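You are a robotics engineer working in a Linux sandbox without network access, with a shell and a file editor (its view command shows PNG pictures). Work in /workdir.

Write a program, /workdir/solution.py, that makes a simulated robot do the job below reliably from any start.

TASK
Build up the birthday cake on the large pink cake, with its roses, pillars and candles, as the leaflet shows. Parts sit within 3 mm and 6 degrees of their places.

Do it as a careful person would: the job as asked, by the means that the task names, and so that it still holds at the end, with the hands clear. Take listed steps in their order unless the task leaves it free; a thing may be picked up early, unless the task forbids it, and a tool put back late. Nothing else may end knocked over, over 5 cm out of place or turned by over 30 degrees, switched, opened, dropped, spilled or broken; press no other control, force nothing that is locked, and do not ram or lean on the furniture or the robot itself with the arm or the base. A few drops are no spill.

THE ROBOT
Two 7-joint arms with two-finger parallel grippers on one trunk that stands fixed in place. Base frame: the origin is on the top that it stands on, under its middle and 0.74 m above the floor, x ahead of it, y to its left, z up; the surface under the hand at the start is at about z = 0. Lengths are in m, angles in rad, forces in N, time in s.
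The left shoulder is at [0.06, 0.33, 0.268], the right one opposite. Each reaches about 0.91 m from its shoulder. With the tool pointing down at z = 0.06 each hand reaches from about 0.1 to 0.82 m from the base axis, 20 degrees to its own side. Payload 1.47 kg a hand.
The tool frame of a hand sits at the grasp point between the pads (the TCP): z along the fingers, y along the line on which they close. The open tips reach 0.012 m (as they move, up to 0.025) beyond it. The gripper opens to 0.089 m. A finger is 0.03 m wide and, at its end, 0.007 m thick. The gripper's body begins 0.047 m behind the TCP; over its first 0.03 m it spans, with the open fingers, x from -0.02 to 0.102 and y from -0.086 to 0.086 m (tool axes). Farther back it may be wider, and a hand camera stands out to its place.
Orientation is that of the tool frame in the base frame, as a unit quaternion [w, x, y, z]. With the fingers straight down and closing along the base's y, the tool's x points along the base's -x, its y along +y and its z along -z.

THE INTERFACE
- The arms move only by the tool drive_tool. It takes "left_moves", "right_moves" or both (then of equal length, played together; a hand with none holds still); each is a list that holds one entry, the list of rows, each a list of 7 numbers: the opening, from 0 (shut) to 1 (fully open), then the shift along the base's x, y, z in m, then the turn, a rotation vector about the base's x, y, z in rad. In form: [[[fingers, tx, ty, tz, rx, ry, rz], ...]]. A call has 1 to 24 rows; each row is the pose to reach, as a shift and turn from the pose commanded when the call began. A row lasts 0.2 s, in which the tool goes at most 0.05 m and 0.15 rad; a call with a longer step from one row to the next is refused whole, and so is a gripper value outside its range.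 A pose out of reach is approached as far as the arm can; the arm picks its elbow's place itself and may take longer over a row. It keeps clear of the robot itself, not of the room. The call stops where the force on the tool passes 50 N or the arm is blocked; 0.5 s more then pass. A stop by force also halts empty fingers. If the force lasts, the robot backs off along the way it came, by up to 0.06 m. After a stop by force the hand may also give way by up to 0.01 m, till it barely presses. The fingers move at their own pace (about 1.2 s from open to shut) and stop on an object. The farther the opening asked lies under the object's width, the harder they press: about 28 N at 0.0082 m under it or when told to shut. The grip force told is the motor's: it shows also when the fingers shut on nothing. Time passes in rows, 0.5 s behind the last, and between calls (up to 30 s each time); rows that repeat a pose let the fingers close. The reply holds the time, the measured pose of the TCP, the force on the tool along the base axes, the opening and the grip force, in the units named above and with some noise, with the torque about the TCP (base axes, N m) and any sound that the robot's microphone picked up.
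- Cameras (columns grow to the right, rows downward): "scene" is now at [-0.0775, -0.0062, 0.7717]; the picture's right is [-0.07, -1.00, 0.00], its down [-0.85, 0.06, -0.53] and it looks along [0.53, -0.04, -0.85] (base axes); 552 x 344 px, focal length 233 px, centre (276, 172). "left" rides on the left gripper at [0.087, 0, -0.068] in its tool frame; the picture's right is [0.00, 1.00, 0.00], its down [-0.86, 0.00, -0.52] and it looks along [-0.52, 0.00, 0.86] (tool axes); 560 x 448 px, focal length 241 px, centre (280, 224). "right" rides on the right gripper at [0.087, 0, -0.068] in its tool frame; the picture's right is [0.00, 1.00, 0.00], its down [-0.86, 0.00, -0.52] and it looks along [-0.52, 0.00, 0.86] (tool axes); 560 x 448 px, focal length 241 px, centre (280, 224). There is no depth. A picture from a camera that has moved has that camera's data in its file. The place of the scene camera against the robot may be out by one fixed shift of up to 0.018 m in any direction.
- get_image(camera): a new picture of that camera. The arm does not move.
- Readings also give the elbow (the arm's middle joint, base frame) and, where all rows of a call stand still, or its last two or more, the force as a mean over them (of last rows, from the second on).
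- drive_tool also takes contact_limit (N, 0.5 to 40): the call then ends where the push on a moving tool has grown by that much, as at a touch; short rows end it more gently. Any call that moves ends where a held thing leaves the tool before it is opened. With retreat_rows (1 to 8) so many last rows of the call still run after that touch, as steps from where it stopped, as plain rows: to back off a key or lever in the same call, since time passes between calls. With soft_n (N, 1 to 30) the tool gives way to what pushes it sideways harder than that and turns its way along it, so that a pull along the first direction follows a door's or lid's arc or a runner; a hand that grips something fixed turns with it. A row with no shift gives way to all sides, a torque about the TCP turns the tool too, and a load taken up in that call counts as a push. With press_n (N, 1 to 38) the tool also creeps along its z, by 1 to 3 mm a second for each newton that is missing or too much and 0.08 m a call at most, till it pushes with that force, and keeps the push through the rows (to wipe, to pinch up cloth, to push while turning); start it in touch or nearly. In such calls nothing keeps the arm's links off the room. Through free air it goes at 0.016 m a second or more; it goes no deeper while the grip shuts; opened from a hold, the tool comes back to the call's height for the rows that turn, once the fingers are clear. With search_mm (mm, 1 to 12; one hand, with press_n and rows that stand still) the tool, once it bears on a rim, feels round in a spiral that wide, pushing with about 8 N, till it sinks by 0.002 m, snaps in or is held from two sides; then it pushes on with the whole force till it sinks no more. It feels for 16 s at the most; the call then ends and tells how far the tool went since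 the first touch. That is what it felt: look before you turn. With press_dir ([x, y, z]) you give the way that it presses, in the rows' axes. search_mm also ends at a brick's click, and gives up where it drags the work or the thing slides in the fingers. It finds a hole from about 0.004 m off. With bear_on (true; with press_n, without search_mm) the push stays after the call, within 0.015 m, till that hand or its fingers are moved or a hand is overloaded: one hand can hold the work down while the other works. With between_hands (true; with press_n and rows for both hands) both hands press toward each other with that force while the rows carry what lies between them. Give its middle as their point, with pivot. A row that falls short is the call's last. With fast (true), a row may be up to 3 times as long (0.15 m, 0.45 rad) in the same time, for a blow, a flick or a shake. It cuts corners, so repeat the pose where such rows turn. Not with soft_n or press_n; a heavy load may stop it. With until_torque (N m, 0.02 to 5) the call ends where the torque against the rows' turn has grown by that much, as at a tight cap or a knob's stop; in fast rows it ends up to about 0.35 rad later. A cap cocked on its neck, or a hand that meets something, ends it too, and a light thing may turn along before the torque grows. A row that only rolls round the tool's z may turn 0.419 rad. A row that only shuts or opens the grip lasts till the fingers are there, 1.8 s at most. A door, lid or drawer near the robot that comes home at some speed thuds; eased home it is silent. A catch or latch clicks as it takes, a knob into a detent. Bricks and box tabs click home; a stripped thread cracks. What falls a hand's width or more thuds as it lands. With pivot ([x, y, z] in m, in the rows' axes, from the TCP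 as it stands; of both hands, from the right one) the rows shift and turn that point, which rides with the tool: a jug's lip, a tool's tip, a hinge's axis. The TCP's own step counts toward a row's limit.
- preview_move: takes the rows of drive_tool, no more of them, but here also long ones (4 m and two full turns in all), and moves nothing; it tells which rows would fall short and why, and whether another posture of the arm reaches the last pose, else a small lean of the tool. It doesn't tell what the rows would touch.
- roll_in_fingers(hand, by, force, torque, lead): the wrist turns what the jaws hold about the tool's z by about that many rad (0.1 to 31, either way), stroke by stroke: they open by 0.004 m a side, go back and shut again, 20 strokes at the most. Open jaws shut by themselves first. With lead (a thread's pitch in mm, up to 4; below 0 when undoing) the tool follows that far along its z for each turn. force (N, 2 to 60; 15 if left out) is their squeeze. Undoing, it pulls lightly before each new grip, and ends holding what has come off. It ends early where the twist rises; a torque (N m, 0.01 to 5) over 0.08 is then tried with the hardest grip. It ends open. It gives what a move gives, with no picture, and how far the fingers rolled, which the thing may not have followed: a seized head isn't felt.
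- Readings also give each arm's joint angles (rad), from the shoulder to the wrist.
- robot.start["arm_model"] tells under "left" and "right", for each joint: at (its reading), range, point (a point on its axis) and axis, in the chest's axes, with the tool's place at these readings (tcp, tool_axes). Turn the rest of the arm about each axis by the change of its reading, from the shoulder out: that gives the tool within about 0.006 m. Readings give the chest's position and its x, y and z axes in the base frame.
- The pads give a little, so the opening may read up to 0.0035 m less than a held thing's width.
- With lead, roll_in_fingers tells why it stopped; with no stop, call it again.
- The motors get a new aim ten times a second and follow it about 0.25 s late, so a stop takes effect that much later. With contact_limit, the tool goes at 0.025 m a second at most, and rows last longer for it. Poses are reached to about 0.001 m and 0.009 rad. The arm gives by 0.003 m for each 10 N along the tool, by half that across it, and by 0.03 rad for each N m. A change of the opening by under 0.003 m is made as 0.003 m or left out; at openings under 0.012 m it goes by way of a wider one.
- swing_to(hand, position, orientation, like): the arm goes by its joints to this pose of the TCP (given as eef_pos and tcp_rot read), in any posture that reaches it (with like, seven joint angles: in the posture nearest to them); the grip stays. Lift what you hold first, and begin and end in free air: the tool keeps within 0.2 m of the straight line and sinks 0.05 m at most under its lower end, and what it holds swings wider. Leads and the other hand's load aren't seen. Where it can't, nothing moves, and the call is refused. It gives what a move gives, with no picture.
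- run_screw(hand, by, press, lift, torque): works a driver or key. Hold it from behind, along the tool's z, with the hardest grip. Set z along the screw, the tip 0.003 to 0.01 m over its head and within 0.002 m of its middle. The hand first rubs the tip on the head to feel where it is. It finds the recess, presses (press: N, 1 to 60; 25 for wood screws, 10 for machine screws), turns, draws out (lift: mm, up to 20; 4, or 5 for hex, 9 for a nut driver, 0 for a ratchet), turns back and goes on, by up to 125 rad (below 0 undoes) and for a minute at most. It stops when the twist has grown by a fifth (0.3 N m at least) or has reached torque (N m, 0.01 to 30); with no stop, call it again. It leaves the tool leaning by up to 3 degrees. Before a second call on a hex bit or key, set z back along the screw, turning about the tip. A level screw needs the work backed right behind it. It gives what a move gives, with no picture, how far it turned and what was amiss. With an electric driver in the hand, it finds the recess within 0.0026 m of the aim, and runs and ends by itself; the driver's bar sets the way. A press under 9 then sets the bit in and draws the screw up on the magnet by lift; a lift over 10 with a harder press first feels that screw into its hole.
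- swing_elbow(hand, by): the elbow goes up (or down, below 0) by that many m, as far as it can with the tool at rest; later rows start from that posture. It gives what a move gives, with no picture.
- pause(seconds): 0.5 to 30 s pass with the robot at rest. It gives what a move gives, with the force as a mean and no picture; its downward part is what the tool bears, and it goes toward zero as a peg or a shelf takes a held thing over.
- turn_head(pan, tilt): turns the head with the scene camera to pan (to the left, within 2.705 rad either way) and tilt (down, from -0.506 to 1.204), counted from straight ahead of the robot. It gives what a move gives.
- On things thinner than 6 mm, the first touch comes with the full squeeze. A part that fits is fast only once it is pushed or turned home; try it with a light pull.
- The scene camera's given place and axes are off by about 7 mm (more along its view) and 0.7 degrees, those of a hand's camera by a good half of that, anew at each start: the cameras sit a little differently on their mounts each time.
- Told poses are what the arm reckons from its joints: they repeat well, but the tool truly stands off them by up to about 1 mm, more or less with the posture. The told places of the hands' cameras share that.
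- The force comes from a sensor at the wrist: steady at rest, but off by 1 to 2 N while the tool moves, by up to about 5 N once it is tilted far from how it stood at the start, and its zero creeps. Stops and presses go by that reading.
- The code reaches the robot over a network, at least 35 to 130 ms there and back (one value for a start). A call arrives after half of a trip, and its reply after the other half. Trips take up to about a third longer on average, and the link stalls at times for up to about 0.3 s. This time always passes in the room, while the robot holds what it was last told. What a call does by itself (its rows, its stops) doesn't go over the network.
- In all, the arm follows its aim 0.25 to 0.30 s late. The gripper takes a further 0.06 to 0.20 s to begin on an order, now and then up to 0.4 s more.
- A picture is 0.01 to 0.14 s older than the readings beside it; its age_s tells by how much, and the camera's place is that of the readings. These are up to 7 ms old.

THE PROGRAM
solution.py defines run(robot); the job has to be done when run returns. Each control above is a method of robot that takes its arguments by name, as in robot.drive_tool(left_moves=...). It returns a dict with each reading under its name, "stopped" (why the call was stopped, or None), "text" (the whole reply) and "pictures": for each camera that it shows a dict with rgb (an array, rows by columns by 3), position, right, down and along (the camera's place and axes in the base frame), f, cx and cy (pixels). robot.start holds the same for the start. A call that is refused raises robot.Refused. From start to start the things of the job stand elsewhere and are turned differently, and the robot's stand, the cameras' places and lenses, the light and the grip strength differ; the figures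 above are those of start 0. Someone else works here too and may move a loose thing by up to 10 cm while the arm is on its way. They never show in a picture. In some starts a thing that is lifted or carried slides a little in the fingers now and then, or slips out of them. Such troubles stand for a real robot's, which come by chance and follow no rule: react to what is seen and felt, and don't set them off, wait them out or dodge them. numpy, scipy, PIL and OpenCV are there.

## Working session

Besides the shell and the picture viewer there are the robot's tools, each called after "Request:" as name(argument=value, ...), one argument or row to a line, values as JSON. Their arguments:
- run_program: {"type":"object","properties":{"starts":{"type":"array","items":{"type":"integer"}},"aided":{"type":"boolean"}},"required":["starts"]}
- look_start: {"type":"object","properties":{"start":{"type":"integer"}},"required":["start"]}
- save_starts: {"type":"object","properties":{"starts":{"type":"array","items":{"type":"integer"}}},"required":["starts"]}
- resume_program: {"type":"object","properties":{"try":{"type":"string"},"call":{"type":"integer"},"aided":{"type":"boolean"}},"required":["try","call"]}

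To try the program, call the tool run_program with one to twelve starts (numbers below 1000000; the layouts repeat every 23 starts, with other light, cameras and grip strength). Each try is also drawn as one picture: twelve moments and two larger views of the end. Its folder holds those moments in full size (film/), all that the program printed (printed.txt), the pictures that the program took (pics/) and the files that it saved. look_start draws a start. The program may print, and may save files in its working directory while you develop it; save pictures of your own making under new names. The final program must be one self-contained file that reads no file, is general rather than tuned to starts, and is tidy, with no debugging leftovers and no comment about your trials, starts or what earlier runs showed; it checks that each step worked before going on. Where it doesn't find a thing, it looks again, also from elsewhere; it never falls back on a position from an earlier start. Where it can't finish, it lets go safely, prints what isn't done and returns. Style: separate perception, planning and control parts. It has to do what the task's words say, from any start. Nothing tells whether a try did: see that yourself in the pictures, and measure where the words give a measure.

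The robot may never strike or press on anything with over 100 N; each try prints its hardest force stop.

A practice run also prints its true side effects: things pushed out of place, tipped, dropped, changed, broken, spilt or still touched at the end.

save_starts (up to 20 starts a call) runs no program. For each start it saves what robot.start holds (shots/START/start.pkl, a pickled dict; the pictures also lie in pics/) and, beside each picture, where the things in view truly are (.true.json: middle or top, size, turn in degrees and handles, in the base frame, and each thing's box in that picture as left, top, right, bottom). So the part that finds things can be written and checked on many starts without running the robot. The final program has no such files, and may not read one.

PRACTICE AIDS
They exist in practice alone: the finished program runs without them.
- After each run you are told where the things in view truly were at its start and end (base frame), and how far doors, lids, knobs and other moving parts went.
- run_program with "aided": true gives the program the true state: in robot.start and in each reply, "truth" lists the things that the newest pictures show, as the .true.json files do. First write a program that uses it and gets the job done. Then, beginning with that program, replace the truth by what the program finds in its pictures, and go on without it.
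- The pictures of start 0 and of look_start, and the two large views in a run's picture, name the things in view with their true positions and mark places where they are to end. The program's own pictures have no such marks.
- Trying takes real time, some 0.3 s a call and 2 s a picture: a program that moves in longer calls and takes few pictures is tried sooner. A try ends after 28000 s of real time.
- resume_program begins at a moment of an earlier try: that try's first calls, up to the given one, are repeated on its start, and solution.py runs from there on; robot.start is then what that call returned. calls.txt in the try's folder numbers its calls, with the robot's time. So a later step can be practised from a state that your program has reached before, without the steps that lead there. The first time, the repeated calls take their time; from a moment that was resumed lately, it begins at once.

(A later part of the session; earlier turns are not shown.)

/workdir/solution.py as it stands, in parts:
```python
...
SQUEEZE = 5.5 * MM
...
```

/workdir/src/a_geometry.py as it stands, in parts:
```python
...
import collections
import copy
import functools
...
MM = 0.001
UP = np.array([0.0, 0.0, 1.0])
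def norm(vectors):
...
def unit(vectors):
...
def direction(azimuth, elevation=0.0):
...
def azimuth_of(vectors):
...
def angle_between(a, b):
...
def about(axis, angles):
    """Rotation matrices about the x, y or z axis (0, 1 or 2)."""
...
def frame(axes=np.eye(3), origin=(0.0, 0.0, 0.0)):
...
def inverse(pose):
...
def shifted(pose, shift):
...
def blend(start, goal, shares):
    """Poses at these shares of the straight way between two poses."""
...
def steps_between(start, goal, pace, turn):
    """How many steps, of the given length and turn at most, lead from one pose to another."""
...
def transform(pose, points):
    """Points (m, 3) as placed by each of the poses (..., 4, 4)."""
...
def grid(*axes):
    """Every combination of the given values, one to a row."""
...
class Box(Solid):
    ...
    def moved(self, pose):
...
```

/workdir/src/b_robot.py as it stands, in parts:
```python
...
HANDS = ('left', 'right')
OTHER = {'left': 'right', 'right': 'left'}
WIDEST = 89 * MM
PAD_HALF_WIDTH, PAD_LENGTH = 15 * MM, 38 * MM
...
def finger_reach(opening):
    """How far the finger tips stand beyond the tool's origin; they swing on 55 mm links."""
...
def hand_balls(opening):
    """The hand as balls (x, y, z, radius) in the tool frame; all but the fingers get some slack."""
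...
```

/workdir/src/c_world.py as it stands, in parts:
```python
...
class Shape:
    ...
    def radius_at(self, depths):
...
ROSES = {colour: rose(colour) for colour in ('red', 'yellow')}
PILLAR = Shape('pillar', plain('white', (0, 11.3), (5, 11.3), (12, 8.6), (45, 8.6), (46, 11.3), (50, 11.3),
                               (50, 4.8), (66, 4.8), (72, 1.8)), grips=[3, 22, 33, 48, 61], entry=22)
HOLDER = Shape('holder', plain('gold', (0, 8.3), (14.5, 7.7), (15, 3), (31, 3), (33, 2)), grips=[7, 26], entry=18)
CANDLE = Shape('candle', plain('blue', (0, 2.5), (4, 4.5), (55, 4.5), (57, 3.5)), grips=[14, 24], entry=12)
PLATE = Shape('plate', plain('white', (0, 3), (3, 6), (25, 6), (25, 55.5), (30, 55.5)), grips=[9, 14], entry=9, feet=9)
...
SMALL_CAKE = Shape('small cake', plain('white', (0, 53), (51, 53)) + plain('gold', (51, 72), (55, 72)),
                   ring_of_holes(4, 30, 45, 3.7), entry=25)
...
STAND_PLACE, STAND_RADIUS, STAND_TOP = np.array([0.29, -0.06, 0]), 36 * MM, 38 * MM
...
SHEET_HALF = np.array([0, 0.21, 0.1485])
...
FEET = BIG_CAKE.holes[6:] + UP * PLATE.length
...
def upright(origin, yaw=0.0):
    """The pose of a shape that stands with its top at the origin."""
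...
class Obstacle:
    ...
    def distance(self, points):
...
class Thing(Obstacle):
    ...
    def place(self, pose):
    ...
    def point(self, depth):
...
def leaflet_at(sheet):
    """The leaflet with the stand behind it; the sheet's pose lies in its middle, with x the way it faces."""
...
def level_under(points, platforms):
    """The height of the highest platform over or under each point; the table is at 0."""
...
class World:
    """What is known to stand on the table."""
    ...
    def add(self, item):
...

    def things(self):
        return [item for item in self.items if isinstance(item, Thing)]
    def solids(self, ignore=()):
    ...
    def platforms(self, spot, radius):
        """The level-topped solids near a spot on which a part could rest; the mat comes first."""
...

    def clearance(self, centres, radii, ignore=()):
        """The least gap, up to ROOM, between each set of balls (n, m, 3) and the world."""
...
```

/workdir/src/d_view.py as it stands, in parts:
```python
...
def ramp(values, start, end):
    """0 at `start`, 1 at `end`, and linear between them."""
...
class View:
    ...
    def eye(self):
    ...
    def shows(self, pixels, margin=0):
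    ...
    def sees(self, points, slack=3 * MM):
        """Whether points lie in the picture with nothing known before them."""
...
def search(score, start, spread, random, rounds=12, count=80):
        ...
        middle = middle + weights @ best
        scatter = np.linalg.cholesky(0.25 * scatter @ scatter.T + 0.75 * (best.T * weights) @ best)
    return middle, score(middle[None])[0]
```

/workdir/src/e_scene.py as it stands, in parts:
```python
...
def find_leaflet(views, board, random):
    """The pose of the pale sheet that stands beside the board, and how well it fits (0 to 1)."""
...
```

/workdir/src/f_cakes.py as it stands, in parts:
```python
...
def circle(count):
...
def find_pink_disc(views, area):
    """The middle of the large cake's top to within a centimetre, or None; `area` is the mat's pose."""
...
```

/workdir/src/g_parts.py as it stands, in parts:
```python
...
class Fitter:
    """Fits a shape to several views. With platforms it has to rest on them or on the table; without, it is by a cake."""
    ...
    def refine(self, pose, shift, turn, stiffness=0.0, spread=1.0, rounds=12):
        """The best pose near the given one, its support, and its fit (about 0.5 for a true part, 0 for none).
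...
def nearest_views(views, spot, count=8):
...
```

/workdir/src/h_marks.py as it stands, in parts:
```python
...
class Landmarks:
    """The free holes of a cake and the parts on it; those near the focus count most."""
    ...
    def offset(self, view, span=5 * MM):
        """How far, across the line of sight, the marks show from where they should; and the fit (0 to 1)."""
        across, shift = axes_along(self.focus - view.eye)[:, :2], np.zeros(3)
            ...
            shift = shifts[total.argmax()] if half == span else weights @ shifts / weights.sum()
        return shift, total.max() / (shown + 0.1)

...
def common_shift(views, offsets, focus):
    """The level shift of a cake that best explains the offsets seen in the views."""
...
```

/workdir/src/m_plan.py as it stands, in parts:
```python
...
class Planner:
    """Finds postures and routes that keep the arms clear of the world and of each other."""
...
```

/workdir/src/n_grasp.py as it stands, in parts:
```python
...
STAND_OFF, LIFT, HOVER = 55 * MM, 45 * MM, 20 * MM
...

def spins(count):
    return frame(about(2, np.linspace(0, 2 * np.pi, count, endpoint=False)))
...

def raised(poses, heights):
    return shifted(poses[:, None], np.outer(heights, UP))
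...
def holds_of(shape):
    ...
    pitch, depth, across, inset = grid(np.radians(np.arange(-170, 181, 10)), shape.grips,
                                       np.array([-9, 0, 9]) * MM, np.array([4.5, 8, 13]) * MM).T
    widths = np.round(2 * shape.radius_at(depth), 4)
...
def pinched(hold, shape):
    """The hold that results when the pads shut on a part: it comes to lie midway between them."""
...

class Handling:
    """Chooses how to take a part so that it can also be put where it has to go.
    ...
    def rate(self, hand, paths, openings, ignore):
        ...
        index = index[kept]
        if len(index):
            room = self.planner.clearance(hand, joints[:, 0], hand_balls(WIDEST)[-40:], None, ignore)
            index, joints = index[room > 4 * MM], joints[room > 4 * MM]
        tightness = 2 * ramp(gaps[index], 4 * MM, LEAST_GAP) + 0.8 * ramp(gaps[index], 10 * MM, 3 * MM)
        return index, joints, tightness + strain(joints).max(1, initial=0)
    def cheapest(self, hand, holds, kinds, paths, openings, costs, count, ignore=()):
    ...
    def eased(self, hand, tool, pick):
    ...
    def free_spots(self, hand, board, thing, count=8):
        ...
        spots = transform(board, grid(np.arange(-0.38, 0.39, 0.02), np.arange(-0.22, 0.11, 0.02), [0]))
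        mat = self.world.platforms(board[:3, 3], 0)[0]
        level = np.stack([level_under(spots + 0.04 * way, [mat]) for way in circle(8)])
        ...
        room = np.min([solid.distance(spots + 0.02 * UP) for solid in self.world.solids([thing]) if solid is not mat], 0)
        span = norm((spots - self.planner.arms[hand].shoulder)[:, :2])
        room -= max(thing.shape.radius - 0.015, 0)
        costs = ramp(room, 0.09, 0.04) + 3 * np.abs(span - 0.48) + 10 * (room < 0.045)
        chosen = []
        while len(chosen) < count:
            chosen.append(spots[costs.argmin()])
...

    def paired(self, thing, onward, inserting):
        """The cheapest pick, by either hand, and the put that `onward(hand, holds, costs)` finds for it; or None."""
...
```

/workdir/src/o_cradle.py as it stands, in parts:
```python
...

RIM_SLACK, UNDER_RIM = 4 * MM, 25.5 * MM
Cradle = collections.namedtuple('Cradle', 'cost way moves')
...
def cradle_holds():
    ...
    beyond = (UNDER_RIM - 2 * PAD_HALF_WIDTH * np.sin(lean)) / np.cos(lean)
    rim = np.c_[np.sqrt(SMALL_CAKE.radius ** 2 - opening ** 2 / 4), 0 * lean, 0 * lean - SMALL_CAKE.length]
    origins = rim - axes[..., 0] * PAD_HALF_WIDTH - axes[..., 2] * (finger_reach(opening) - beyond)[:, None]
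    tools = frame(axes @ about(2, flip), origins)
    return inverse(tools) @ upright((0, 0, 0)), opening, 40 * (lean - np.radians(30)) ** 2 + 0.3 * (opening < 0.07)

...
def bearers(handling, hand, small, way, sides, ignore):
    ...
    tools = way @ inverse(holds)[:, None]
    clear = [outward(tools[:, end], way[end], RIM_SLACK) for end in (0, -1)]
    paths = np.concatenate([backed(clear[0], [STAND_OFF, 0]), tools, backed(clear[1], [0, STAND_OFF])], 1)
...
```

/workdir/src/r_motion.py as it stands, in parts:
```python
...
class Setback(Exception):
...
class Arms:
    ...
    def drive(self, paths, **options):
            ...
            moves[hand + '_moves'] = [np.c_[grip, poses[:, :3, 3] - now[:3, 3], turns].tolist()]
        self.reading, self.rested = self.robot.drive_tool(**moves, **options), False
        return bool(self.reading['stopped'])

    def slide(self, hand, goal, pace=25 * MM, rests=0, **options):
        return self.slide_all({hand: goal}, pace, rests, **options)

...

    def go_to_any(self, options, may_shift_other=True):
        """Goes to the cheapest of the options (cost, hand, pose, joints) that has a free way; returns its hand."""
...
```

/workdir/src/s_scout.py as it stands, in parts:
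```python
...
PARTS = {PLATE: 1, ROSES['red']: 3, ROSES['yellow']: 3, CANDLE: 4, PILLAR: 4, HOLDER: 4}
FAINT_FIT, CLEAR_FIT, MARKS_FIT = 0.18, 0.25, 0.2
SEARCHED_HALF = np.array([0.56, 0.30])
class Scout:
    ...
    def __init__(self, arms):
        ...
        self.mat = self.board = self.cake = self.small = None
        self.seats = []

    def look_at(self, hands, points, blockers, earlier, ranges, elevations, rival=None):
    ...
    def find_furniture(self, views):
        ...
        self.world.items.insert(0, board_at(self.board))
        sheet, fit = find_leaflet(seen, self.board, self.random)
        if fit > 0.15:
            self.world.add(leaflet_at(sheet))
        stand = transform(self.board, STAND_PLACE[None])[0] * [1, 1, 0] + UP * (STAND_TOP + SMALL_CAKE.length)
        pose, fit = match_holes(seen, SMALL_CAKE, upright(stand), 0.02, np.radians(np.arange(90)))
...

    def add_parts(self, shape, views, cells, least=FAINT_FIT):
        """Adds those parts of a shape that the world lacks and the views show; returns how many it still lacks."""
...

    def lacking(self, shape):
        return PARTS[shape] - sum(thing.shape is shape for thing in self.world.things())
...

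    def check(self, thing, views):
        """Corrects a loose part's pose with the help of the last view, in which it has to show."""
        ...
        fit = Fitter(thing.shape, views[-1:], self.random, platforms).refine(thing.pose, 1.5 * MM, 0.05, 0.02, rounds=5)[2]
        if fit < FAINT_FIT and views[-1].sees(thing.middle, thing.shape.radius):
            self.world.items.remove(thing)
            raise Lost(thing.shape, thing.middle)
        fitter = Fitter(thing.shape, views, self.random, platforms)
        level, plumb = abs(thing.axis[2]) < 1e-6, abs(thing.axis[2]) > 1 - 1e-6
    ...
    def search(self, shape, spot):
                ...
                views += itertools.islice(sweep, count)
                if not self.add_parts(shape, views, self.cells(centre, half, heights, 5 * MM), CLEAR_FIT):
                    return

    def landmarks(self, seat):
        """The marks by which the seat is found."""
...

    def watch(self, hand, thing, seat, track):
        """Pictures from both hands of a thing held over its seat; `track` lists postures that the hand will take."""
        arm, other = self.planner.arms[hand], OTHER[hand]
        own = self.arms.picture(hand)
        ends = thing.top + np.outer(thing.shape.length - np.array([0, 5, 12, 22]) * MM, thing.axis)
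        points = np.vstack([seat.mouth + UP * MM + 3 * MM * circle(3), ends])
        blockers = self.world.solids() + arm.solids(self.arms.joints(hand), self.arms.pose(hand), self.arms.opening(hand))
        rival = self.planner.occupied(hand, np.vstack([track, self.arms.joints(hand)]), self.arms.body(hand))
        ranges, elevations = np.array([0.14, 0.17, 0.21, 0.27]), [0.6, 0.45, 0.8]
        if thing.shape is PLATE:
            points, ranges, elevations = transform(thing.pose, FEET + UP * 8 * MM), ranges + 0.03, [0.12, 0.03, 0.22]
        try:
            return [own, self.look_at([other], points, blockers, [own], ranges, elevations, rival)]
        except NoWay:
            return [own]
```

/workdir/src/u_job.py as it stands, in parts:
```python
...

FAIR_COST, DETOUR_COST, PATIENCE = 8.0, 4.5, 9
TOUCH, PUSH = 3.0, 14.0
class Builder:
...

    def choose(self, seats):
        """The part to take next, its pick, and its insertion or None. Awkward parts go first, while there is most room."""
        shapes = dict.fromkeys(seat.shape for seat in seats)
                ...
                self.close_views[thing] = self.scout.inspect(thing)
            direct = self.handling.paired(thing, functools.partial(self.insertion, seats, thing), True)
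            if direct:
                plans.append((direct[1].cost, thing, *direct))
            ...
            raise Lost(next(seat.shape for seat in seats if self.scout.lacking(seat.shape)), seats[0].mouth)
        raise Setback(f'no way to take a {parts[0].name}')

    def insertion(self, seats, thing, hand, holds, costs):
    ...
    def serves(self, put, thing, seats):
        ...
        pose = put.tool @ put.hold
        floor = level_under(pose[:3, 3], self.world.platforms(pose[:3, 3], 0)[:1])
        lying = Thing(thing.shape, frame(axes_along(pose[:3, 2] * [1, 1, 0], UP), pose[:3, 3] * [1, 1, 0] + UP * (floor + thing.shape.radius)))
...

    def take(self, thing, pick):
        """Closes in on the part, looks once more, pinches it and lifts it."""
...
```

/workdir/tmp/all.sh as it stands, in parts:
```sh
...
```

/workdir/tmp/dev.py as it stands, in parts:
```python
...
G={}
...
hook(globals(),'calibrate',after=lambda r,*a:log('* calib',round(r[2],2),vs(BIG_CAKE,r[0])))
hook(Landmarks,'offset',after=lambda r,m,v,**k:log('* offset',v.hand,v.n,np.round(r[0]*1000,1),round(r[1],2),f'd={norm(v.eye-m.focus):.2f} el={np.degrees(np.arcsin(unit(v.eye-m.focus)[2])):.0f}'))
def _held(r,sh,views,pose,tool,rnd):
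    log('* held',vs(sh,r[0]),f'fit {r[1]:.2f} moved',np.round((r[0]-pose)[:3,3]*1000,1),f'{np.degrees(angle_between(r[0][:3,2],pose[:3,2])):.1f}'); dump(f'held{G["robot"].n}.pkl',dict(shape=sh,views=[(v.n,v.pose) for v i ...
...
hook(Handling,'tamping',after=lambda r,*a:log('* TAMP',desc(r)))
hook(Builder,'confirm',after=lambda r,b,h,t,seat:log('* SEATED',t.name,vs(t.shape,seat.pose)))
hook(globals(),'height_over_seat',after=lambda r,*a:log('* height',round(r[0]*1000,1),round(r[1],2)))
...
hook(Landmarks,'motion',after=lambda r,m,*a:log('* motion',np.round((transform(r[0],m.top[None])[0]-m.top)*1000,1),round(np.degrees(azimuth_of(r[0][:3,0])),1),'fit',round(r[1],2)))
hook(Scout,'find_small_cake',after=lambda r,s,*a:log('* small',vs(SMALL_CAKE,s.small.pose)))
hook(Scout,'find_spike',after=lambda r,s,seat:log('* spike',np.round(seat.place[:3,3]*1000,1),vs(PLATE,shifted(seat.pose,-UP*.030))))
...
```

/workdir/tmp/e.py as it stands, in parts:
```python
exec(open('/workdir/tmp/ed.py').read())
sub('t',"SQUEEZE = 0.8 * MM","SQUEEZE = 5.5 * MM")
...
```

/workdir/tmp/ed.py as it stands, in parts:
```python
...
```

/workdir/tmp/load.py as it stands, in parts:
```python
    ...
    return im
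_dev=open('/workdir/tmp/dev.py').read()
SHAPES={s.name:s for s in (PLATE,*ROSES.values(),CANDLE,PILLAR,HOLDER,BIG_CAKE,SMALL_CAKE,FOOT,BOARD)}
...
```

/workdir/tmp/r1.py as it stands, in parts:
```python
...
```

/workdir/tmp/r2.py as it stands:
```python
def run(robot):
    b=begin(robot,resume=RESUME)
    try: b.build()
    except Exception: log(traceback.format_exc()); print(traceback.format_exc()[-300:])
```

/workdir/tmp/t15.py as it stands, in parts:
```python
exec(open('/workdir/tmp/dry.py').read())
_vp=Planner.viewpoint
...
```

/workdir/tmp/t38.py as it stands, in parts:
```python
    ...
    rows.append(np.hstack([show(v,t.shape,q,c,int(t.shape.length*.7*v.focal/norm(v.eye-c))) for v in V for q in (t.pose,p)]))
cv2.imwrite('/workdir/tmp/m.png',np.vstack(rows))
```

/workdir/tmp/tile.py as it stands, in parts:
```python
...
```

```bash
cd /workdir; cat tmp/dry.py | cut -c1-250; grep '^\* weight\|^\* small\|^\* spike\|^\* cradle' runs/017_start3/log.txt | cut -c1-150
```

```text
# dry run of the planning: kinematic robot, perception replaced by the world's own belief
exec(open('/workdir/tmp/load.py').read())
import traceback
SH={s.name:s for s in (PLATE,*ROSES.values(),CANDLE,PILLAR,HOLDER,BIG_CAKE,SMALL_CAKE)}
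class Refused(Exception): pass
class Fake:
    Refused=Refused
    def __init__(s,st):
        s.start=st; s.o=dict(st); s.arms={h:Arm(st,h) for h in HANDS}; s.n=0
    def set(s,h,q,T=None):
        if T is None: T=s.arms[h].forward(np.array([q]))[0][0]
        s.o=dict(s.o); s.o[h+'_joint angles']=list(q); s.o[h+'_eef_pos']=T[:3,3].tolist(); s.o[h+'_tcp_rot']=np.roll(Rotation.from_matrix(T[:3,:3]).as_quat(),1).tolist(); s.o['stopped']=None; s.n+=1
    def swing_to(s,hand,position,orientation,like):
        s.o['clock']+=1.05+1.05*np.abs(np.array(like)-s.o[hand+'_joint angles']).max(); s.set(hand,like,frame(Rotation.from_quat(np.roll(orientation,-1)).as_matrix(),position)); return s.o
    def drive_tool(s,**k):
        for h in HANDS:
            if h+'_moves' not in k: continue
            rows=np.array(k[h+'_moves'][0]); r=rows[-1]; now=s.b.arms.pose(h); T=frame(rotation(r[4:])@now[:3,:3],now[:3,3]+r[1:4])
            st=np.diff(np.vstack([0*r,rows]),axis=0); assert norm(st[:,1:4]).max()<=.05 and norm(st[:,4:]).max()<=.15 and len(rows)<=24,'rows'
            q,ok=s.arms[h].postures(T); i=norm(q-s.o[h+'_joint angles']).argmin()
            if not ok[i]: s.notes+=[] if 'ik?' in s.notes else ['ik?']
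            s.set(h,q[i],T); s.o[h+'_opening']=r[0]*WIDEST if r[0]>0 else 0.02
        s.o['clock']+=1+.2*len(rows); return s.o
    def pause(s,seconds): s.o['clock']+=1.1; return s.o
class FV:
    def __init__(s,pose,hand): s.pose=pose; s.eye=pose[:3,3]; s.hand=hand
    def past(s,*a): return s
def picture(arms,hand): arms.robot.o['clock']+=1; return FV(arms.pose(hand)@MOUNT,hand)
Arms.picture=picture
Scout.check=lambda s,t,v:None
Scout.register=lambda s,v,*a:v
Fitter.refine=lambda s,pose,*a,**k:(pose,1,.5)
def height_over_seat(v,seat): return 0,.5
def fit_held(sh,v,p,*a): return p,.5
def turn_to_feet(v,p): return p,.5
_ins=Scout.inspect
def inspect(s,t): G['t']=t; return _ins(s,t)
Scout.inspect=inspect; G={}
def find_parts(*a): return [(.5,G['t'])]
def desc(m): return f'{m.hand[0]} {"E" if abs(m.hold[1,2])>.7 else "b"}{np.degrees(np.arctan2(m.hold[0,2],m.hold[2,2])):.0f} t{np.degrees(angle_between(m.tool[:3,2],-UP)):.0f} c{m.cost:.1f}'
_ld=Builder.lay_down
def lay_down(b,h,t,seats):
    _ld(b,h,t,seats); t.place(frame(axes_along(t.axis*[1,1,0],UP),t.top*[1,1,0]+UP*(level_under(t.top,b.world.platforms(t.top,0)[:1])+t.shape.radius))); b.arms.robot.notes.append('LAY')
Builder.lay_down=lay_down
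_rt=Planner.route
def route(s,hand,a,b,body,rival):
    r=_rt(s,hand,a,b,body,rival)
    if r is None: G['b'].arms.robot.notes.append(f'noroute[{hand[0]} {np.round(a,1)}>{np.round(b,1)} ends{np.round(s.clearance(hand,np.array([a,b]),body,rival),3)}]')
    return r
if 'v' in sys.argv or 1: Planner.route=route
def setup(s):
    d=laid(s); r=Fake(d['start']); b=r.b=Builder(r); w=b.world; w.items[:]=[d['world'].items[1],d['world'].items[0]]+d['world'].items[2:]; w.floor=0
    for n,p in pickle.load(open(f'tmp/parts{s}.pkl','rb'))[2:21]: w.add(Thing(SH[n],p))
    sc=b.scout; sc.mat=d['mat']; sc.board=d['board']; sc.cake,sc.small=w.things()[:2]; sc.seats=seats_of(sc.cake,sc.small); r.notes=[]; G['b']=b; return b
def dry(s):
    b=setup(s); r=b.arms.robot; t0=time.time(); out=[]; sh=np.mean([a.shoulder for a in b.planner.arms.values()],0)
    for step in b.scout.seats:
        while free:=[x for x in step if not x.part]:
            r.notes=[]
            try:
                if free[0].shape is SMALL_CAKE and not hasattr(b,'stack'): b.scout.small.place(free[0].pose); free[0].part=b.scout.small
                for _ in range(5):
                    if not any(x.part for x in free): b.advance(free)
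                if not any(x.part for x in free): raise Setback('loop')
            except Setback as e:
                r.notes.append(f'FAIL {e} @'+'>'.join(f.name for f in traceback.extract_tb(e.__traceback__)[2:]))
                if 'dbg' in sys.argv: return b,free
                if b.held: t=b.held[1]; h=b.held[0]; b.forget_hold(); b.world.add(t); r.o[h+'_opening']=.03
                else: t=b.scout.loose(free[0].shape)[-1]
                seat=min((x for x in free if x.shape is t.shape),key=lambda x:norm(x.mouth-t.top)); t.place(seat.pose); seat.part=t
            seat=[x for x in free if x.part][0]
            if r.notes: out.append(f'{seat.shape.name[:3]}{seat.hole}:'+','.join(r.notes))
    print(s,f'cpu {time.time()-t0:.0f}s t={r.o["clock"]:.0f} n={r.n}',' | '.join(out),flush=True)
if __name__=='__main__' and sys.argv[0].endswith('dry.py'):
    for s in map(int,sys.argv[1:]): dry(s)
* spike [   0.5   -0.2 -110. ] at [ 0.463 -0.031  0.147] err [-0.4  0.  -0.6] tilt 0/0
* small at [0.216 0.131 0.066] err [-0.2  0.  -0.5] tilt 0/0
* cradle ['l b-30 t30 w55 c4.2', 'r b30 t30 w55 c2.7']
* weight -0.75 [-0.24 -0.05  0.27] [-0.05 -0.32  0.48]
* weight -0.74 [-0.18 -0.03  0.21] [ 0.05 -0.68  0.53]
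* weight -0.73 [-0.38 -0.1   0.24] [-0.03 -0.35  0.49]
* weight 2.63 [-0.27  2.35 -1.48] [-0.12 -3.22 -1.15] at [0.216 0.131 0.08 ] err [ 1.5 -0.5  2.6] tilt 0/1
* weight 2.8 [-0.21  2.8  -1.7 ] [-0.33 -3.34 -1.1 ] at [0.215 0.131 0.232] err [1.4 0.4 4.5] tilt 0/1
* weight 2.62 [-0.21  2.52 -1.57] [-0.3  -3.13 -1.05] at [ 0.463 -0.031  0.232] err [1.6 0.4 4.9] tilt 0/1
* weight 2.43 [-0.34  1.86 -1.39] [-0.04 -2.43 -1.04] at [ 0.463 -0.031  0.2  ] err [ 1.9 -0.1  5.7] tilt 0/1
* weight 2.5 [-0.14  1.18 -1.49] [ 0.06 -1.94 -1.01] at [ 0.463 -0.031  0.189] err [ 1.8 -0.1  5.1] tilt 0/1
* weight 2.67 [-0.35  2.17 -1.44] [-0.27 -3.04 -1.23] at [ 0.463 -0.031  0.181] err [1.7 0.3 5.3] tilt 0/1
* weight -0.15 [-0.08  2.73  0.41] [-0.14 -3.06 -0.26] at [ 0.463 -0.031  0.174] err [ 2.2 -0.2  4.4] tilt 0/0
* weight 0.55 [-0.49  0.61 -0.24] [-0.32 -1.08 -0.31] at [ 0.463 -0.031  0.169] err [ 1.1 -0.1 -1.5] tilt 0/0
* small at [ 0.462 -0.031  0.169] err [-0.1  0.3 -0.9] tilt 0/0
```

```bash
cd /workdir; time bash tmp/all.sh tmp/dry.py 2>&1 | cut -c1-420
```

```text
0 cpu 29s t=952 n=409 
1 cpu 30s t=981 n=418 red2:LAY
2 cpu 107s t=972 n=419 red4:FAIL no way to take a red rose @choose | pil7:LAY | pil8:LAY
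3 cpu 37s t=954 n=410 
4 cpu 62s t=1058 n=460 yel5:ik?,LAY,LAY | pil9:LAY
6 cpu 39s t=1050 n=455 red0:LAY,ik? | pil9:noroute[r [ 0.2 -0.4 -0.   2.4  0.   1.2  1. ]>[-0.2  0.3  0.   2.1  0.8  0.8  1.1] ends[ 0.027 -0.001]] | hol0:LAY
7 cpu 36s t=1022 n=437 hol1:LAY,LAY
9 cpu 32s t=912 n=391 pil9:FAIL no way to take a pillar @choose | hol3:noroute[r [ 0.   0.2  0.   2.2 -1.7 -0.9 -0.5]>[ 0.5  0.4  0.   2.8 -0.8 -0.9 -1.1] ends[0.02  0.013]]
11 cpu 42s t=974 n=414 pil7:LAY
13 cpu 57s t=1074 n=459 yel3:LAY | yel5:LAY | pil7:LAY
18 cpu 85s t=1033 n=443 red2:noroute[l [ 0.2 -0.   0.   1.5  0.   1.6 -1. ]>[ 1.2  0.7 -0.   1.5 -0.8  1.6  1.3] ends[0.03 0.03]],noroute[l [ 0.2 -0.   0.   1.5  0.   1.6 -1. ]>[ 1.2  0.9 -0.   1.3 -1.1  1.7  1.8] ends[0.03  0.021]] | yel3:LAY | pil6:LAY | pil8:FAIL no way to take a pillar @choose | hol0:LAY
19 cpu 37s t=951 n=408 
real	5m5.384s
user	9m25.425s
sys	0m24.419s
```

```bash
cd /workdir; cat > tmp/t41.py <<'E'
import sys
exec(open('/workdir/tmp/dry.py').read().replace("if __name__=='__main__' and","if 0 and"))
ims=[]
for s,sh in ((2,ROSES['red']),(9,PILLAR),(18,PILLAR)):
    b=setup(s); d=laid(s)
    for t in b.scout.loose(sh):
        if t.axis[2]<-.99: continue
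        r=b.handling.paired(t,functools.partial(b.laying,t),False)
        x,e,dt=match(t,d['truth'])
        print(s,t.name,np.round(t.middle,3),np.round(t.axis,2),'board',np.round(transform(inverse(b.scout.board),t.middle[None])[0],3),'sh',[round(norm((t.middle-a.shoulder)[:2]),2) for a in b.planner.arms.values()],r and desc(r[0]),'err',np.round(e*1000),round(dt))
        if r is None:
            V=nearest_views([v.past(b.world.solids([t])) for v in d['hand']],t.middle,2); ims.append(np.vstack([crop(v,t,80,330) for v in V]))
cv2.imwrite('tmp/m.png',np.hstack(ims))
E
OMP_NUM_THREADS=1 python3 tmp/t41.py
```

```text
2 red rose [ 0.589 -0.168  0.032] [ 0.4  -0.91  0.  ] board [-0.313  0.084 -0.   ] sh [np.float64(0.73), np.float64(0.55)] None err [ 9. -7.  7.] 47
9 pillar [ 0.559 -0.209  0.024] [0.84 0.55 0.07] board [-0.193 -0.058  0.008] sh [np.float64(0.73), np.float64(0.51)] r b90 t7 c0.7 err [-0.  0.  2.] 4
9 pillar [ 0.645 -0.069  0.024] [-0.5  -0.86  0.08] board [-0.155  0.101  0.008] sh [np.float64(0.71), np.float64(0.64)] r b-90 t8 c0.7 err [0. 1. 3.] 5
9 pillar [ 0.757 -0.21   0.026] [-0.79  0.58 -0.2 ] board [-0.334  0.081  0.006] sh [np.float64(0.88), np.float64(0.71)] None err [-1.  2.  3.] -12
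9 pillar [ 0.704 -0.154  0.027] [ 0.67 -0.71  0.22] board [-0.257  0.083  0.005] sh [np.float64(0.81), np.float64(0.67)] r b100 t3 c1.2 err [-1.  0.  8.] 13
18 pillar [ 0.737 -0.08   0.018] [-0.96  0.1   0.25] board [-0.228  0.159  0.014] sh [np.float64(0.79), np.float64(0.72)] r b-110 t6 c1.3 err [-0.  0.  1.] 1
18 pillar [ 0.692 -0.029  0.018] [-0.1   0.98 -0.18] board [-0.16   0.163  0.014] sh [np.float64(0.73), np.float64(0.7)] r b-80 t3 c1.2 err [-0.  1.  2.] 2
18 pillar [ 0.567 -0.335  0.022] [ 0.86 -0.51  0.  ] board [-0.287 -0.142  0.01 ] sh [np.float64(0.84), np.float64(0.51)] None err [-1. -1.  1.] 0
18 pillar [ 0.706 -0.355  0.022] [ 0.2  -0.98  0.  ] board [-0.4   -0.059  0.01 ] sh [np.float64(0.94), np.float64(0.65)] r b90 t0 c1.1 err [ 1. -1.  1.] -1
```

View /workdir/tmp/m.png

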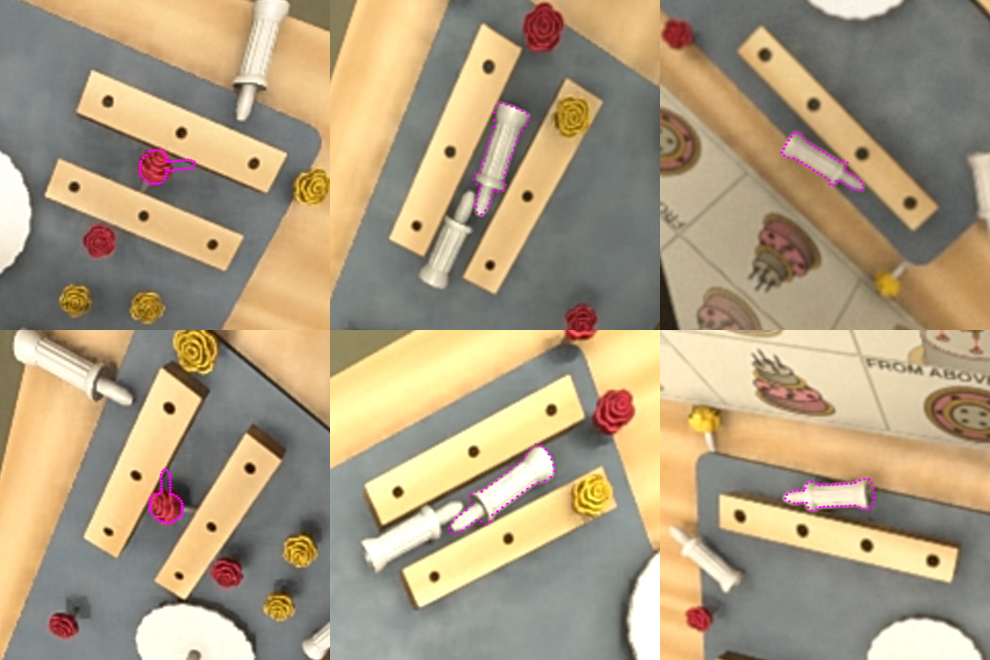

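```bash
cd /workdir; for s in 3 4 6; do awk '/STATE.*plate/{p=1} p' runs/014_start$s/log.txt | grep '^\* \(plan\|feet\|held\|offset\|height\|SEATED\|check\)' | cut -c1-125; echo; done; python3 - <<'E'
exec(open('/workdir/tmp/load.py').read())
for s in (3,4,6):
    run=f'014_start{s}'; v=vw(run,views_of(run)[-1]); print([(t['name'][:10],t['centre'],t.get('yaw')) for t in v.truth if 'separ' in t['name'] or 'large' in t['name']])
E
```

```text
* plan plate r b0 t0 w27 c0.3 > r b0 t0 w21 c0.3
* check at [ 0.597 -0.166  0.029] err [-0.6  0.1 -1.1] tilt 0/0 433
* offset right 444 [ 1.  -0.7  0.7] 0.48 d=0.16 el=59
* offset left 447 [-0.   0.1 -0.1] 0.15 d=0.17 el=14
* held at [ 0.464 -0.033  0.176] err [ 1.  -1.2 -0.6] tilt 1/0 fit 0.40 moved [ 0.9 -0.7 -0.4] 0.7
* feet 0.15 41.97291383876555
* offset right 456 [-0.6  0.  -0.2] 0.27 d=0.18 el=63
* offset left 457 [-1.1  1.1 -0.2] 0.11 d=0.17 el=14
* height 0.0 0.44
* SEATED plate at [ 0.463 -0.032  0.147] err [ 0.5 -0.5 -0.6] tilt 0/0

* plan plate l b0 t0 w27 c0.4 > l b0 t0 w21 c0.4
* check at [ 0.467 -0.089  0.029] err [-0.9 -0.5 -1.4] tilt 0/0 987
* offset left 997 [-0.7  1.2  0.4] 0.46 d=0.16 el=57
* offset right 1000 [0.6 0.4 0.9] 0.17 d=0.17 el=14
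* held at [0.425 0.155 0.177] err [-0.8  0.3 -1.2] tilt 1/0 fit 0.40 moved [ 0.2 -0.1 -0.5] 0.7
* feet 0.19 87.61286259127192
* offset left 1011 [ 0.4 -0.2 -0.2] 0.25 d=0.19 el=62
* offset right 1012 [0.9 0.4 0.5] 0.15 d=0.18 el=14
* height 0.5 0.5
* SEATED plate at [0.425 0.157 0.147] err [-0.4 -0.3 -0.7] tilt 0/0

* plan plate l b0 t0 w27 c0.3 > l b0 t0 w21 c0.3
* check at [ 0.505 -0.04   0.029] err [-0.3 -0.2 -1. ] tilt 0/0 505
* plan plate l b10 t1 w27 c0.4 > l b10 t10 w21 c0.4
* check at [0.363 0.118 0.024] err [ 0.3  1.  -0.7] tilt 11/10 532
* offset left 543 [-1.7  0.5  1.2] 0.36 d=0.15 el=52
* offset right 546 [-0.2  0.1  0.5] 0.11 d=0.17 el=14
* held at [0.517 0.19  0.174] err [-2.1 -0.2 -2.6] tilt 1/1 fit 0.31 moved [-1.9  0.4 -2.3] 0.8
* feet 0.14 9.890308463919393
* offset left 549 [ 0.   0.5 -0. ] 0.32 d=0.16 el=53
* offset right 552 [1.8 0.6 0.5] 0.13 d=0.17 el=14
* held at [0.515 0.189 0.177] err [-1.5  0.3 -1.9] tilt 1/1 fit 0.37 moved [ 0.1 -0.5  0.8] 0.8
* feet 0.23 3.470961329085224
* offset left 561 [ 0.7  0.3 -0.5] 0.21 d=0.18 el=57
* offset right 562 [1.2 0.6 0.9] 0.14 d=0.17 el=14
* height 0.3 0.43
* SEATED plate at [0.517 0.19  0.147] err [ 0.5 -1.7 -0.6] tilt 0/0

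[('large pink', [0.463, -0.032, 0.049], 135.0), ('separator ', [0.463, -0.032, 0.148], -137.0)]
[('large pink', [0.425, 0.157, 0.049], -90.0), ('separator ', [0.425, 0.157, 0.148], 88.0)]
[('large pink', [0.517, 0.191, 0.049], 2.0), ('separator ', [0.516, 0.192, 0.148], -88.0)]
```

```bash
cd /workdir; cp -r src tmp/src_bak1; python3 - <<'E'
exec(open('/workdir/tmp/ed.py').read())
# ---- world
sub('c','''    def things(self):''','''    def without(self, item):
        other = copy.copy(self)
        other.items = [kept for kept in self.items if kept is not item]
        return other

    def things(self):''')
sub('c','''    def clearance(self, centres''','''    def mat(self):
        return next(item for item in self.items if item.name == 'board').solids[0]

    def room(self, points, ignore):
        """How far each point is from all that stands on the table or the mat."""
        mat = self.mat()
        return np.min([solid.distance(points) for solid in self.solids(ignore) if solid is not mat], 0)

    def clearance(self, centres''')
sub('d',"0.75 * (best.T * weights) @ best)","0.75 * (best.T * weights) @ best + 1e-18 * np.eye(len(middle)))")
# ---- marks
sub('h','''"""How far, across the line of sight, the marks show from where they should; and the fit (0 to 1)."""''','''"""How far, across the line of sight, the marks show from where they should; the fit; and how much shows."""''')
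sub('h',"return shift, total.max() / (shown + 0.1)","return shift, total.max() / (shown + 0.1), shown")
# ---- grasp planning
sub('n','''np.array([-9, 0, 9]) * MM, np.array([4.5, 8, 13]) * MM).T''','''np.array([-9, 0, 9]) * MM, [min(4.5 * MM, shape.radius - 2 * MM), 8 * MM, 13 * MM]).T''')
sub('n','''        if len(index):
            room = self.planner.clearance(hand, joints[:, 0], hand_balls(WIDEST)[-40:], None, ignore)
            index, joints = index[room > 4 * MM], joints[room > 4 * MM]
''','''        for end in (0, -1):
            if len(index):
                room = self.planner.clearance(hand, joints[:, end], hand_balls(WIDEST)[-40:], None, ignore)
                index, joints = index[room > 4 * MM], joints[room > 4 * MM]
''')
cut('n','''        mat = self.world.platforms(board''','''        span = norm(''','''        level = np.stack([level_under(spots + 0.04 * way, [self.world.mat()]) for way in circle(8)])
        spots = (spots * [1, 1, 0] + level[0, :, None] * UP)[np.ptp(level, axis=0) == 0]
        room = self.world.room(spots + 0.02 * UP, [thing])
''')
sub('n','''+ 10 * (room < 0.045)
''','''+ 10 * (room < 0.045)
        costs += 3 * ramp(norm((spots - transform(board, STAND_PLACE[None]))[:, :2]), 0.2, 0.14)
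''')
sub('n','''    def paired(self''','''    def ways_out(self, thing):
        """Level shifts that take a part from its corner into the open without running into anything, and their costs."""
        headings, lengths = circle(24), np.arange(13) * 12 * MM
        shifts = (headings[:, None] * lengths[:, None]).reshape(-1, 3)
        balls = thing.shape.balls(thing.pose)
        gaps = self.world.clearance(balls[:, :3] + shifts[:, None], balls[:, 3], [thing]).reshape(len(headings), -1)
        levels = level_under(thing.middle + shifts, [self.world.mat()]).reshape(gaps.shape)
        passable = (gaps > np.minimum(gaps[:, :1], 0) - 3 * MM) & (levels == levels[:, :1])
        passable = np.logical_and.accumulate(passable, 1).ravel() & (norm(shifts) > 20 * MM)
        line = thing.top + np.outer(np.linspace(0, thing.shape.length, 5), thing.axis)
        room = self.world.room(line + shifts[:, None], [thing]).min(1) - thing.shape.radius
        return shifts[passable], (4 * ramp(room, 30 * MM, 0) + 12 * norm(shifts))[passable]

    def dragging(self, thing):
        """A move that sets the finger tips on top of a part, and the shift by which to drag it; or None."""
        shifts, costs = self.ways_out(thing)
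        depth = min(thing.shape.grips, key=lambda grip: abs(grip - thing.shape.middle))
        radius = thing.shape.radius_at(depth)
        way, gap, flip, lean = grid(range(len(shifts)), [1, 0], [0, np.pi], [0, 0.3, -0.3]).T
        way, openings = way.astype(int), np.round(gap * radius, 3) * (radius > 6 * MM)
        touch = thing.point(depth) + np.outer(np.sqrt(radius ** 2 - openings ** 2 / 4), UP)
        tips = np.c_[PAD_HALF_WIDTH * np.sign(lean), 0 * lean, -finger_reach(openings)]
        tools = upright(touch, azimuth_of(thing.axis) + flip) @ frame(about(1, lean)) @ frame(origin=tips)
        paths = np.concatenate([shifted(tools[:, None], shifts[way, None] * np.linspace(0, 1, 4)[:, None]),
                                raised(shifted(tools, shifts[way]), [LIFT]), raised(tools, [LIFT])], 1)
        costs = costs[way] + (1 - gap) + 3 * np.abs(lean)
        moves = [move for hand in HANDS if len(way) for move in self.cheapest(hand, shifts[way], way, paths, openings, costs, 1, [thing])]
        return min(((move._replace(hold=None), move.hold) for move in moves), key=lambda plan: plan[0].cost, default=None)

    def paired(self''')
sub('n','''def spins(count):''','''def spins(count):''')
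sub('n','''class Handling:''','''def probes(seat, tool, count, span):
    """Motions by which to try a seat: none at first, then small ones round the aim. The plate is turned as well."""
    along = azimuth_of(tool[:3, 1]) + np.pi / 2
    motions = frame(origin=span * direction(along + np.radians([0, 180, 60, 240, 120, 300])))
    if seat.shape is PLATE:
        turns = seat.pose @ frame(about(2, np.array([1.3, -1.3]) * span / norm(FEET[0, :2]))) @ inverse(seat.pose)
        motions = np.concatenate([turns, motions])
    return [frame(), *motions[:count]]


class Handling:''')
# ---- cradle
sub('o',"RIM_SLACK, UNDER_RIM = 4 * MM, 25.5 * MM","SQUEEZE, RIM_SLACK, UNDER_RIM = 8.5 * MM, 4 * MM, 25.5 * MM")
sub('o',"- opening ** 2 / 4), 0 * lean","- opening ** 2 / 4) - SQUEEZE, 0 * lean")
sub('o',"way[end], RIM_SLACK)","way[end], SQUEEZE + RIM_SLACK)")
sub('o',"+ 0.3 * (opening < 0.07)","+ 0.5 * (opening < 0.07)")
# ---- motion
sub('r','''        self.reading, self.rested = self.robot.drive_tool(**moves, **options), False
''','''        try:
            self.reading, self.rested = self.robot.drive_tool(**moves, **options), False
        except self.robot.Refused as refusal:
            raise NoWay(f'a move was refused: {refusal}') from refusal
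''')
sub('r','''    def go_to_any(''','''    def park(self):
        """Takes both hands up and away from the work, as far as there is a way."""
        for hand in sorted(HANDS, key=lambda hand: -self.pose(hand)[2, 3]):
            with contextlib.suppress(NoWay):
                self.step_aside(hand, self.occupied(OTHER[hand]))

    def go_to_any(''')
sub('a','import copy','import contextlib\nimport copy')
# ---- scout
sub('s',"FAINT_FIT, CLEAR_FIT, MARKS_FIT = 0.18, 0.25, 0.2","NO_FIT, FAINT_FIT, CLEAR_FIT, MARKS_FIT = 0.08, 0.17, 0.28, 0.2")
sub('s',"        self.seats = []\n","        self.seats, self.phantoms = [], []\n")
sub('s','''        sheet, fit = find_leaflet(seen, self.board, self.random)
        if fit > 0.15:
            self.world.add(leaflet_at(sheet))
''','''        self.add_leaflet(seen)
''')
cut('s','    def add_parts(','    def lacking(','''    def add_leaflet(self, views):
        """Finds the leaflet roughly, and then exactly with a look at each of its sides."""
        sheet, fit = find_leaflet(views, self.board, self.random)
        if fit < 0.1:
            return
        for side in (-1, 1):
            edge = transform(sheet, SHEET_HALF * grid([0], [side], [-0.6, 0, 0.6]) + [0.02, 0, 0])
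            with contextlib.suppress(NoWay):
                view = self.look_at(HANDS, edge, leaflet_at(sheet).solids, [], [0.3, 0.36, 0.42], [1.0, 1.25, 0.75, 1.5])
                views = views + [view.past(self.cake.solids)]
        sheet, fit = find_leaflet(views, self.board, self.random)
        if fit > 0.15:
            self.world.add(leaflet_at(sheet))

    def add_parts(self, shape, views, cells, least=FAINT_FIT):
        """Adds those parts of a shape that the world lacks and the views show; returns how many it still lacks.

        Places where a close look has already shown nothing are doubted.
        """
        lacking = self.lacking(shape)
        found = find_parts(shape, views, cells, self.world, lacking, self.random) if lacking else []
        found = [(fit - 0.1 * sum(ghost.shape is shape and ghost.distance(thing.middle) < 5 * MM for ghost in self.phantoms), thing)
                 for fit, thing in found]
        found = sorted(found, key=lambda entry: -entry[0])[:lacking]
        return lacking - len([self.world.add(thing) for fit, thing in found if fit > least])

''')
cut('s','    def inspect(','    def check(','''    def forget(self, thing):
        """Gives up a part that is not where it was thought to be."""
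        self.world.items.remove(thing)
        raise Lost(thing.shape, thing.middle)

    def inspect(self, thing):
        """Looks at a loose part from two sides, or more if it shows poorly, and corrects its pose; returns the views."""
        shape, views, fit = thing.shape, [], 0.0
        points = thing.top + np.outer(np.linspace(0, 0.7 * shape.length, 4), thing.axis) + UP * min(shape.radius, 5 * MM)
        cells = self.cells(thing.middle, np.full(2, 0.02 + shape.radius), thing.middle[2] + np.arange(-5, 6) * 4 * MM, 4 * MM)
        while len(views) < 2 or (len(views) < 4 and -NO_FIT < fit < CLEAR_FIT):
            views.append(self.look_at(HANDS, points, self.world.solids([thing]), views, 0.14 + 1.2 * shape.radius + np.array([0, 0.04, 0.09]),
                                      [0.85 if len(views) < 2 else 0.55, 0.65, 1.1, 1.35]))
            if len(views) > 1:
                found = find_parts(shape, views, cells, self.world.without(thing), 0, self.random, [thing.middle])
                fit, seen = found[0] if found else (-1.0, None)
        if fit < FAINT_FIT:
            self.phantoms.append(thing)
            self.forget(thing)
        thing.place(seen.pose)
        return views

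''')
sub('s','''        if fit < FAINT_FIT and views[-1].sees(thing.middle, thing.shape.radius):
            self.world.items.remove(thing)
            raise Lost(thing.shape, thing.middle)
''','''        if fit < NO_FIT and views[-1].sees(thing.middle, thing.shape.radius):
            self.forget(thing)
''')
sub('s',"self.cells(centre, half, heights, 5 * MM), CLEAR_FIT)","self.cells(centre, half, heights, 5 * MM), 0.25)")
cut('s','    def landmarks(','    def watch(','''    def landmarks(self, cake, focus, hidden=None):
        """The marks by which a cake is found; one of its holes may be hidden by a part that is not yet noted there."""
        filled = [seat for seat in self.placed() if seat.host is cake and seat.hole is not None]
        holes = sorted(set(range(len(cake.shape.holes))) - {seat.hole for seat in filled} - {hidden})
        return Landmarks(cake, holes, [seat.part for seat in filled], focus)

    def move(self, thing, motion):
        """Notes that a thing has moved, with all that it carries."""
        thing.place(motion @ thing.pose)
        for seat in self.placed():
            if seat.host is thing:
                self.move(seat.part, motion)

    def register(self, views, seat, held=(), hidden=None):
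        """Corrects the place of the seat's cake and the views so that both agree about the seat; returns the views."""
        marks, solids, views = self.landmarks(seat.host, seat.mouth, hidden), self.world.solids() + list(held), list(views)
        found = {i: marks.offset(view.past(solids, 11 * MM)) for i, view in enumerate(views) if unit(view.eye - seat.mouth)[2] > 0.33}
        offsets = {i: offset for i, (offset, fit, _) in found.items() if fit > MARKS_FIT}
        if not offsets:
            if any(fit < MARKS_FIT / 2 and shown > 0.8 for _, fit, shown in found.values()):
                raise Lost(seat.host.shape, seat.host.top)
            return views
        shift = common_shift([views[i] for i in offsets], np.array(list(offsets.values())), seat.mouth)
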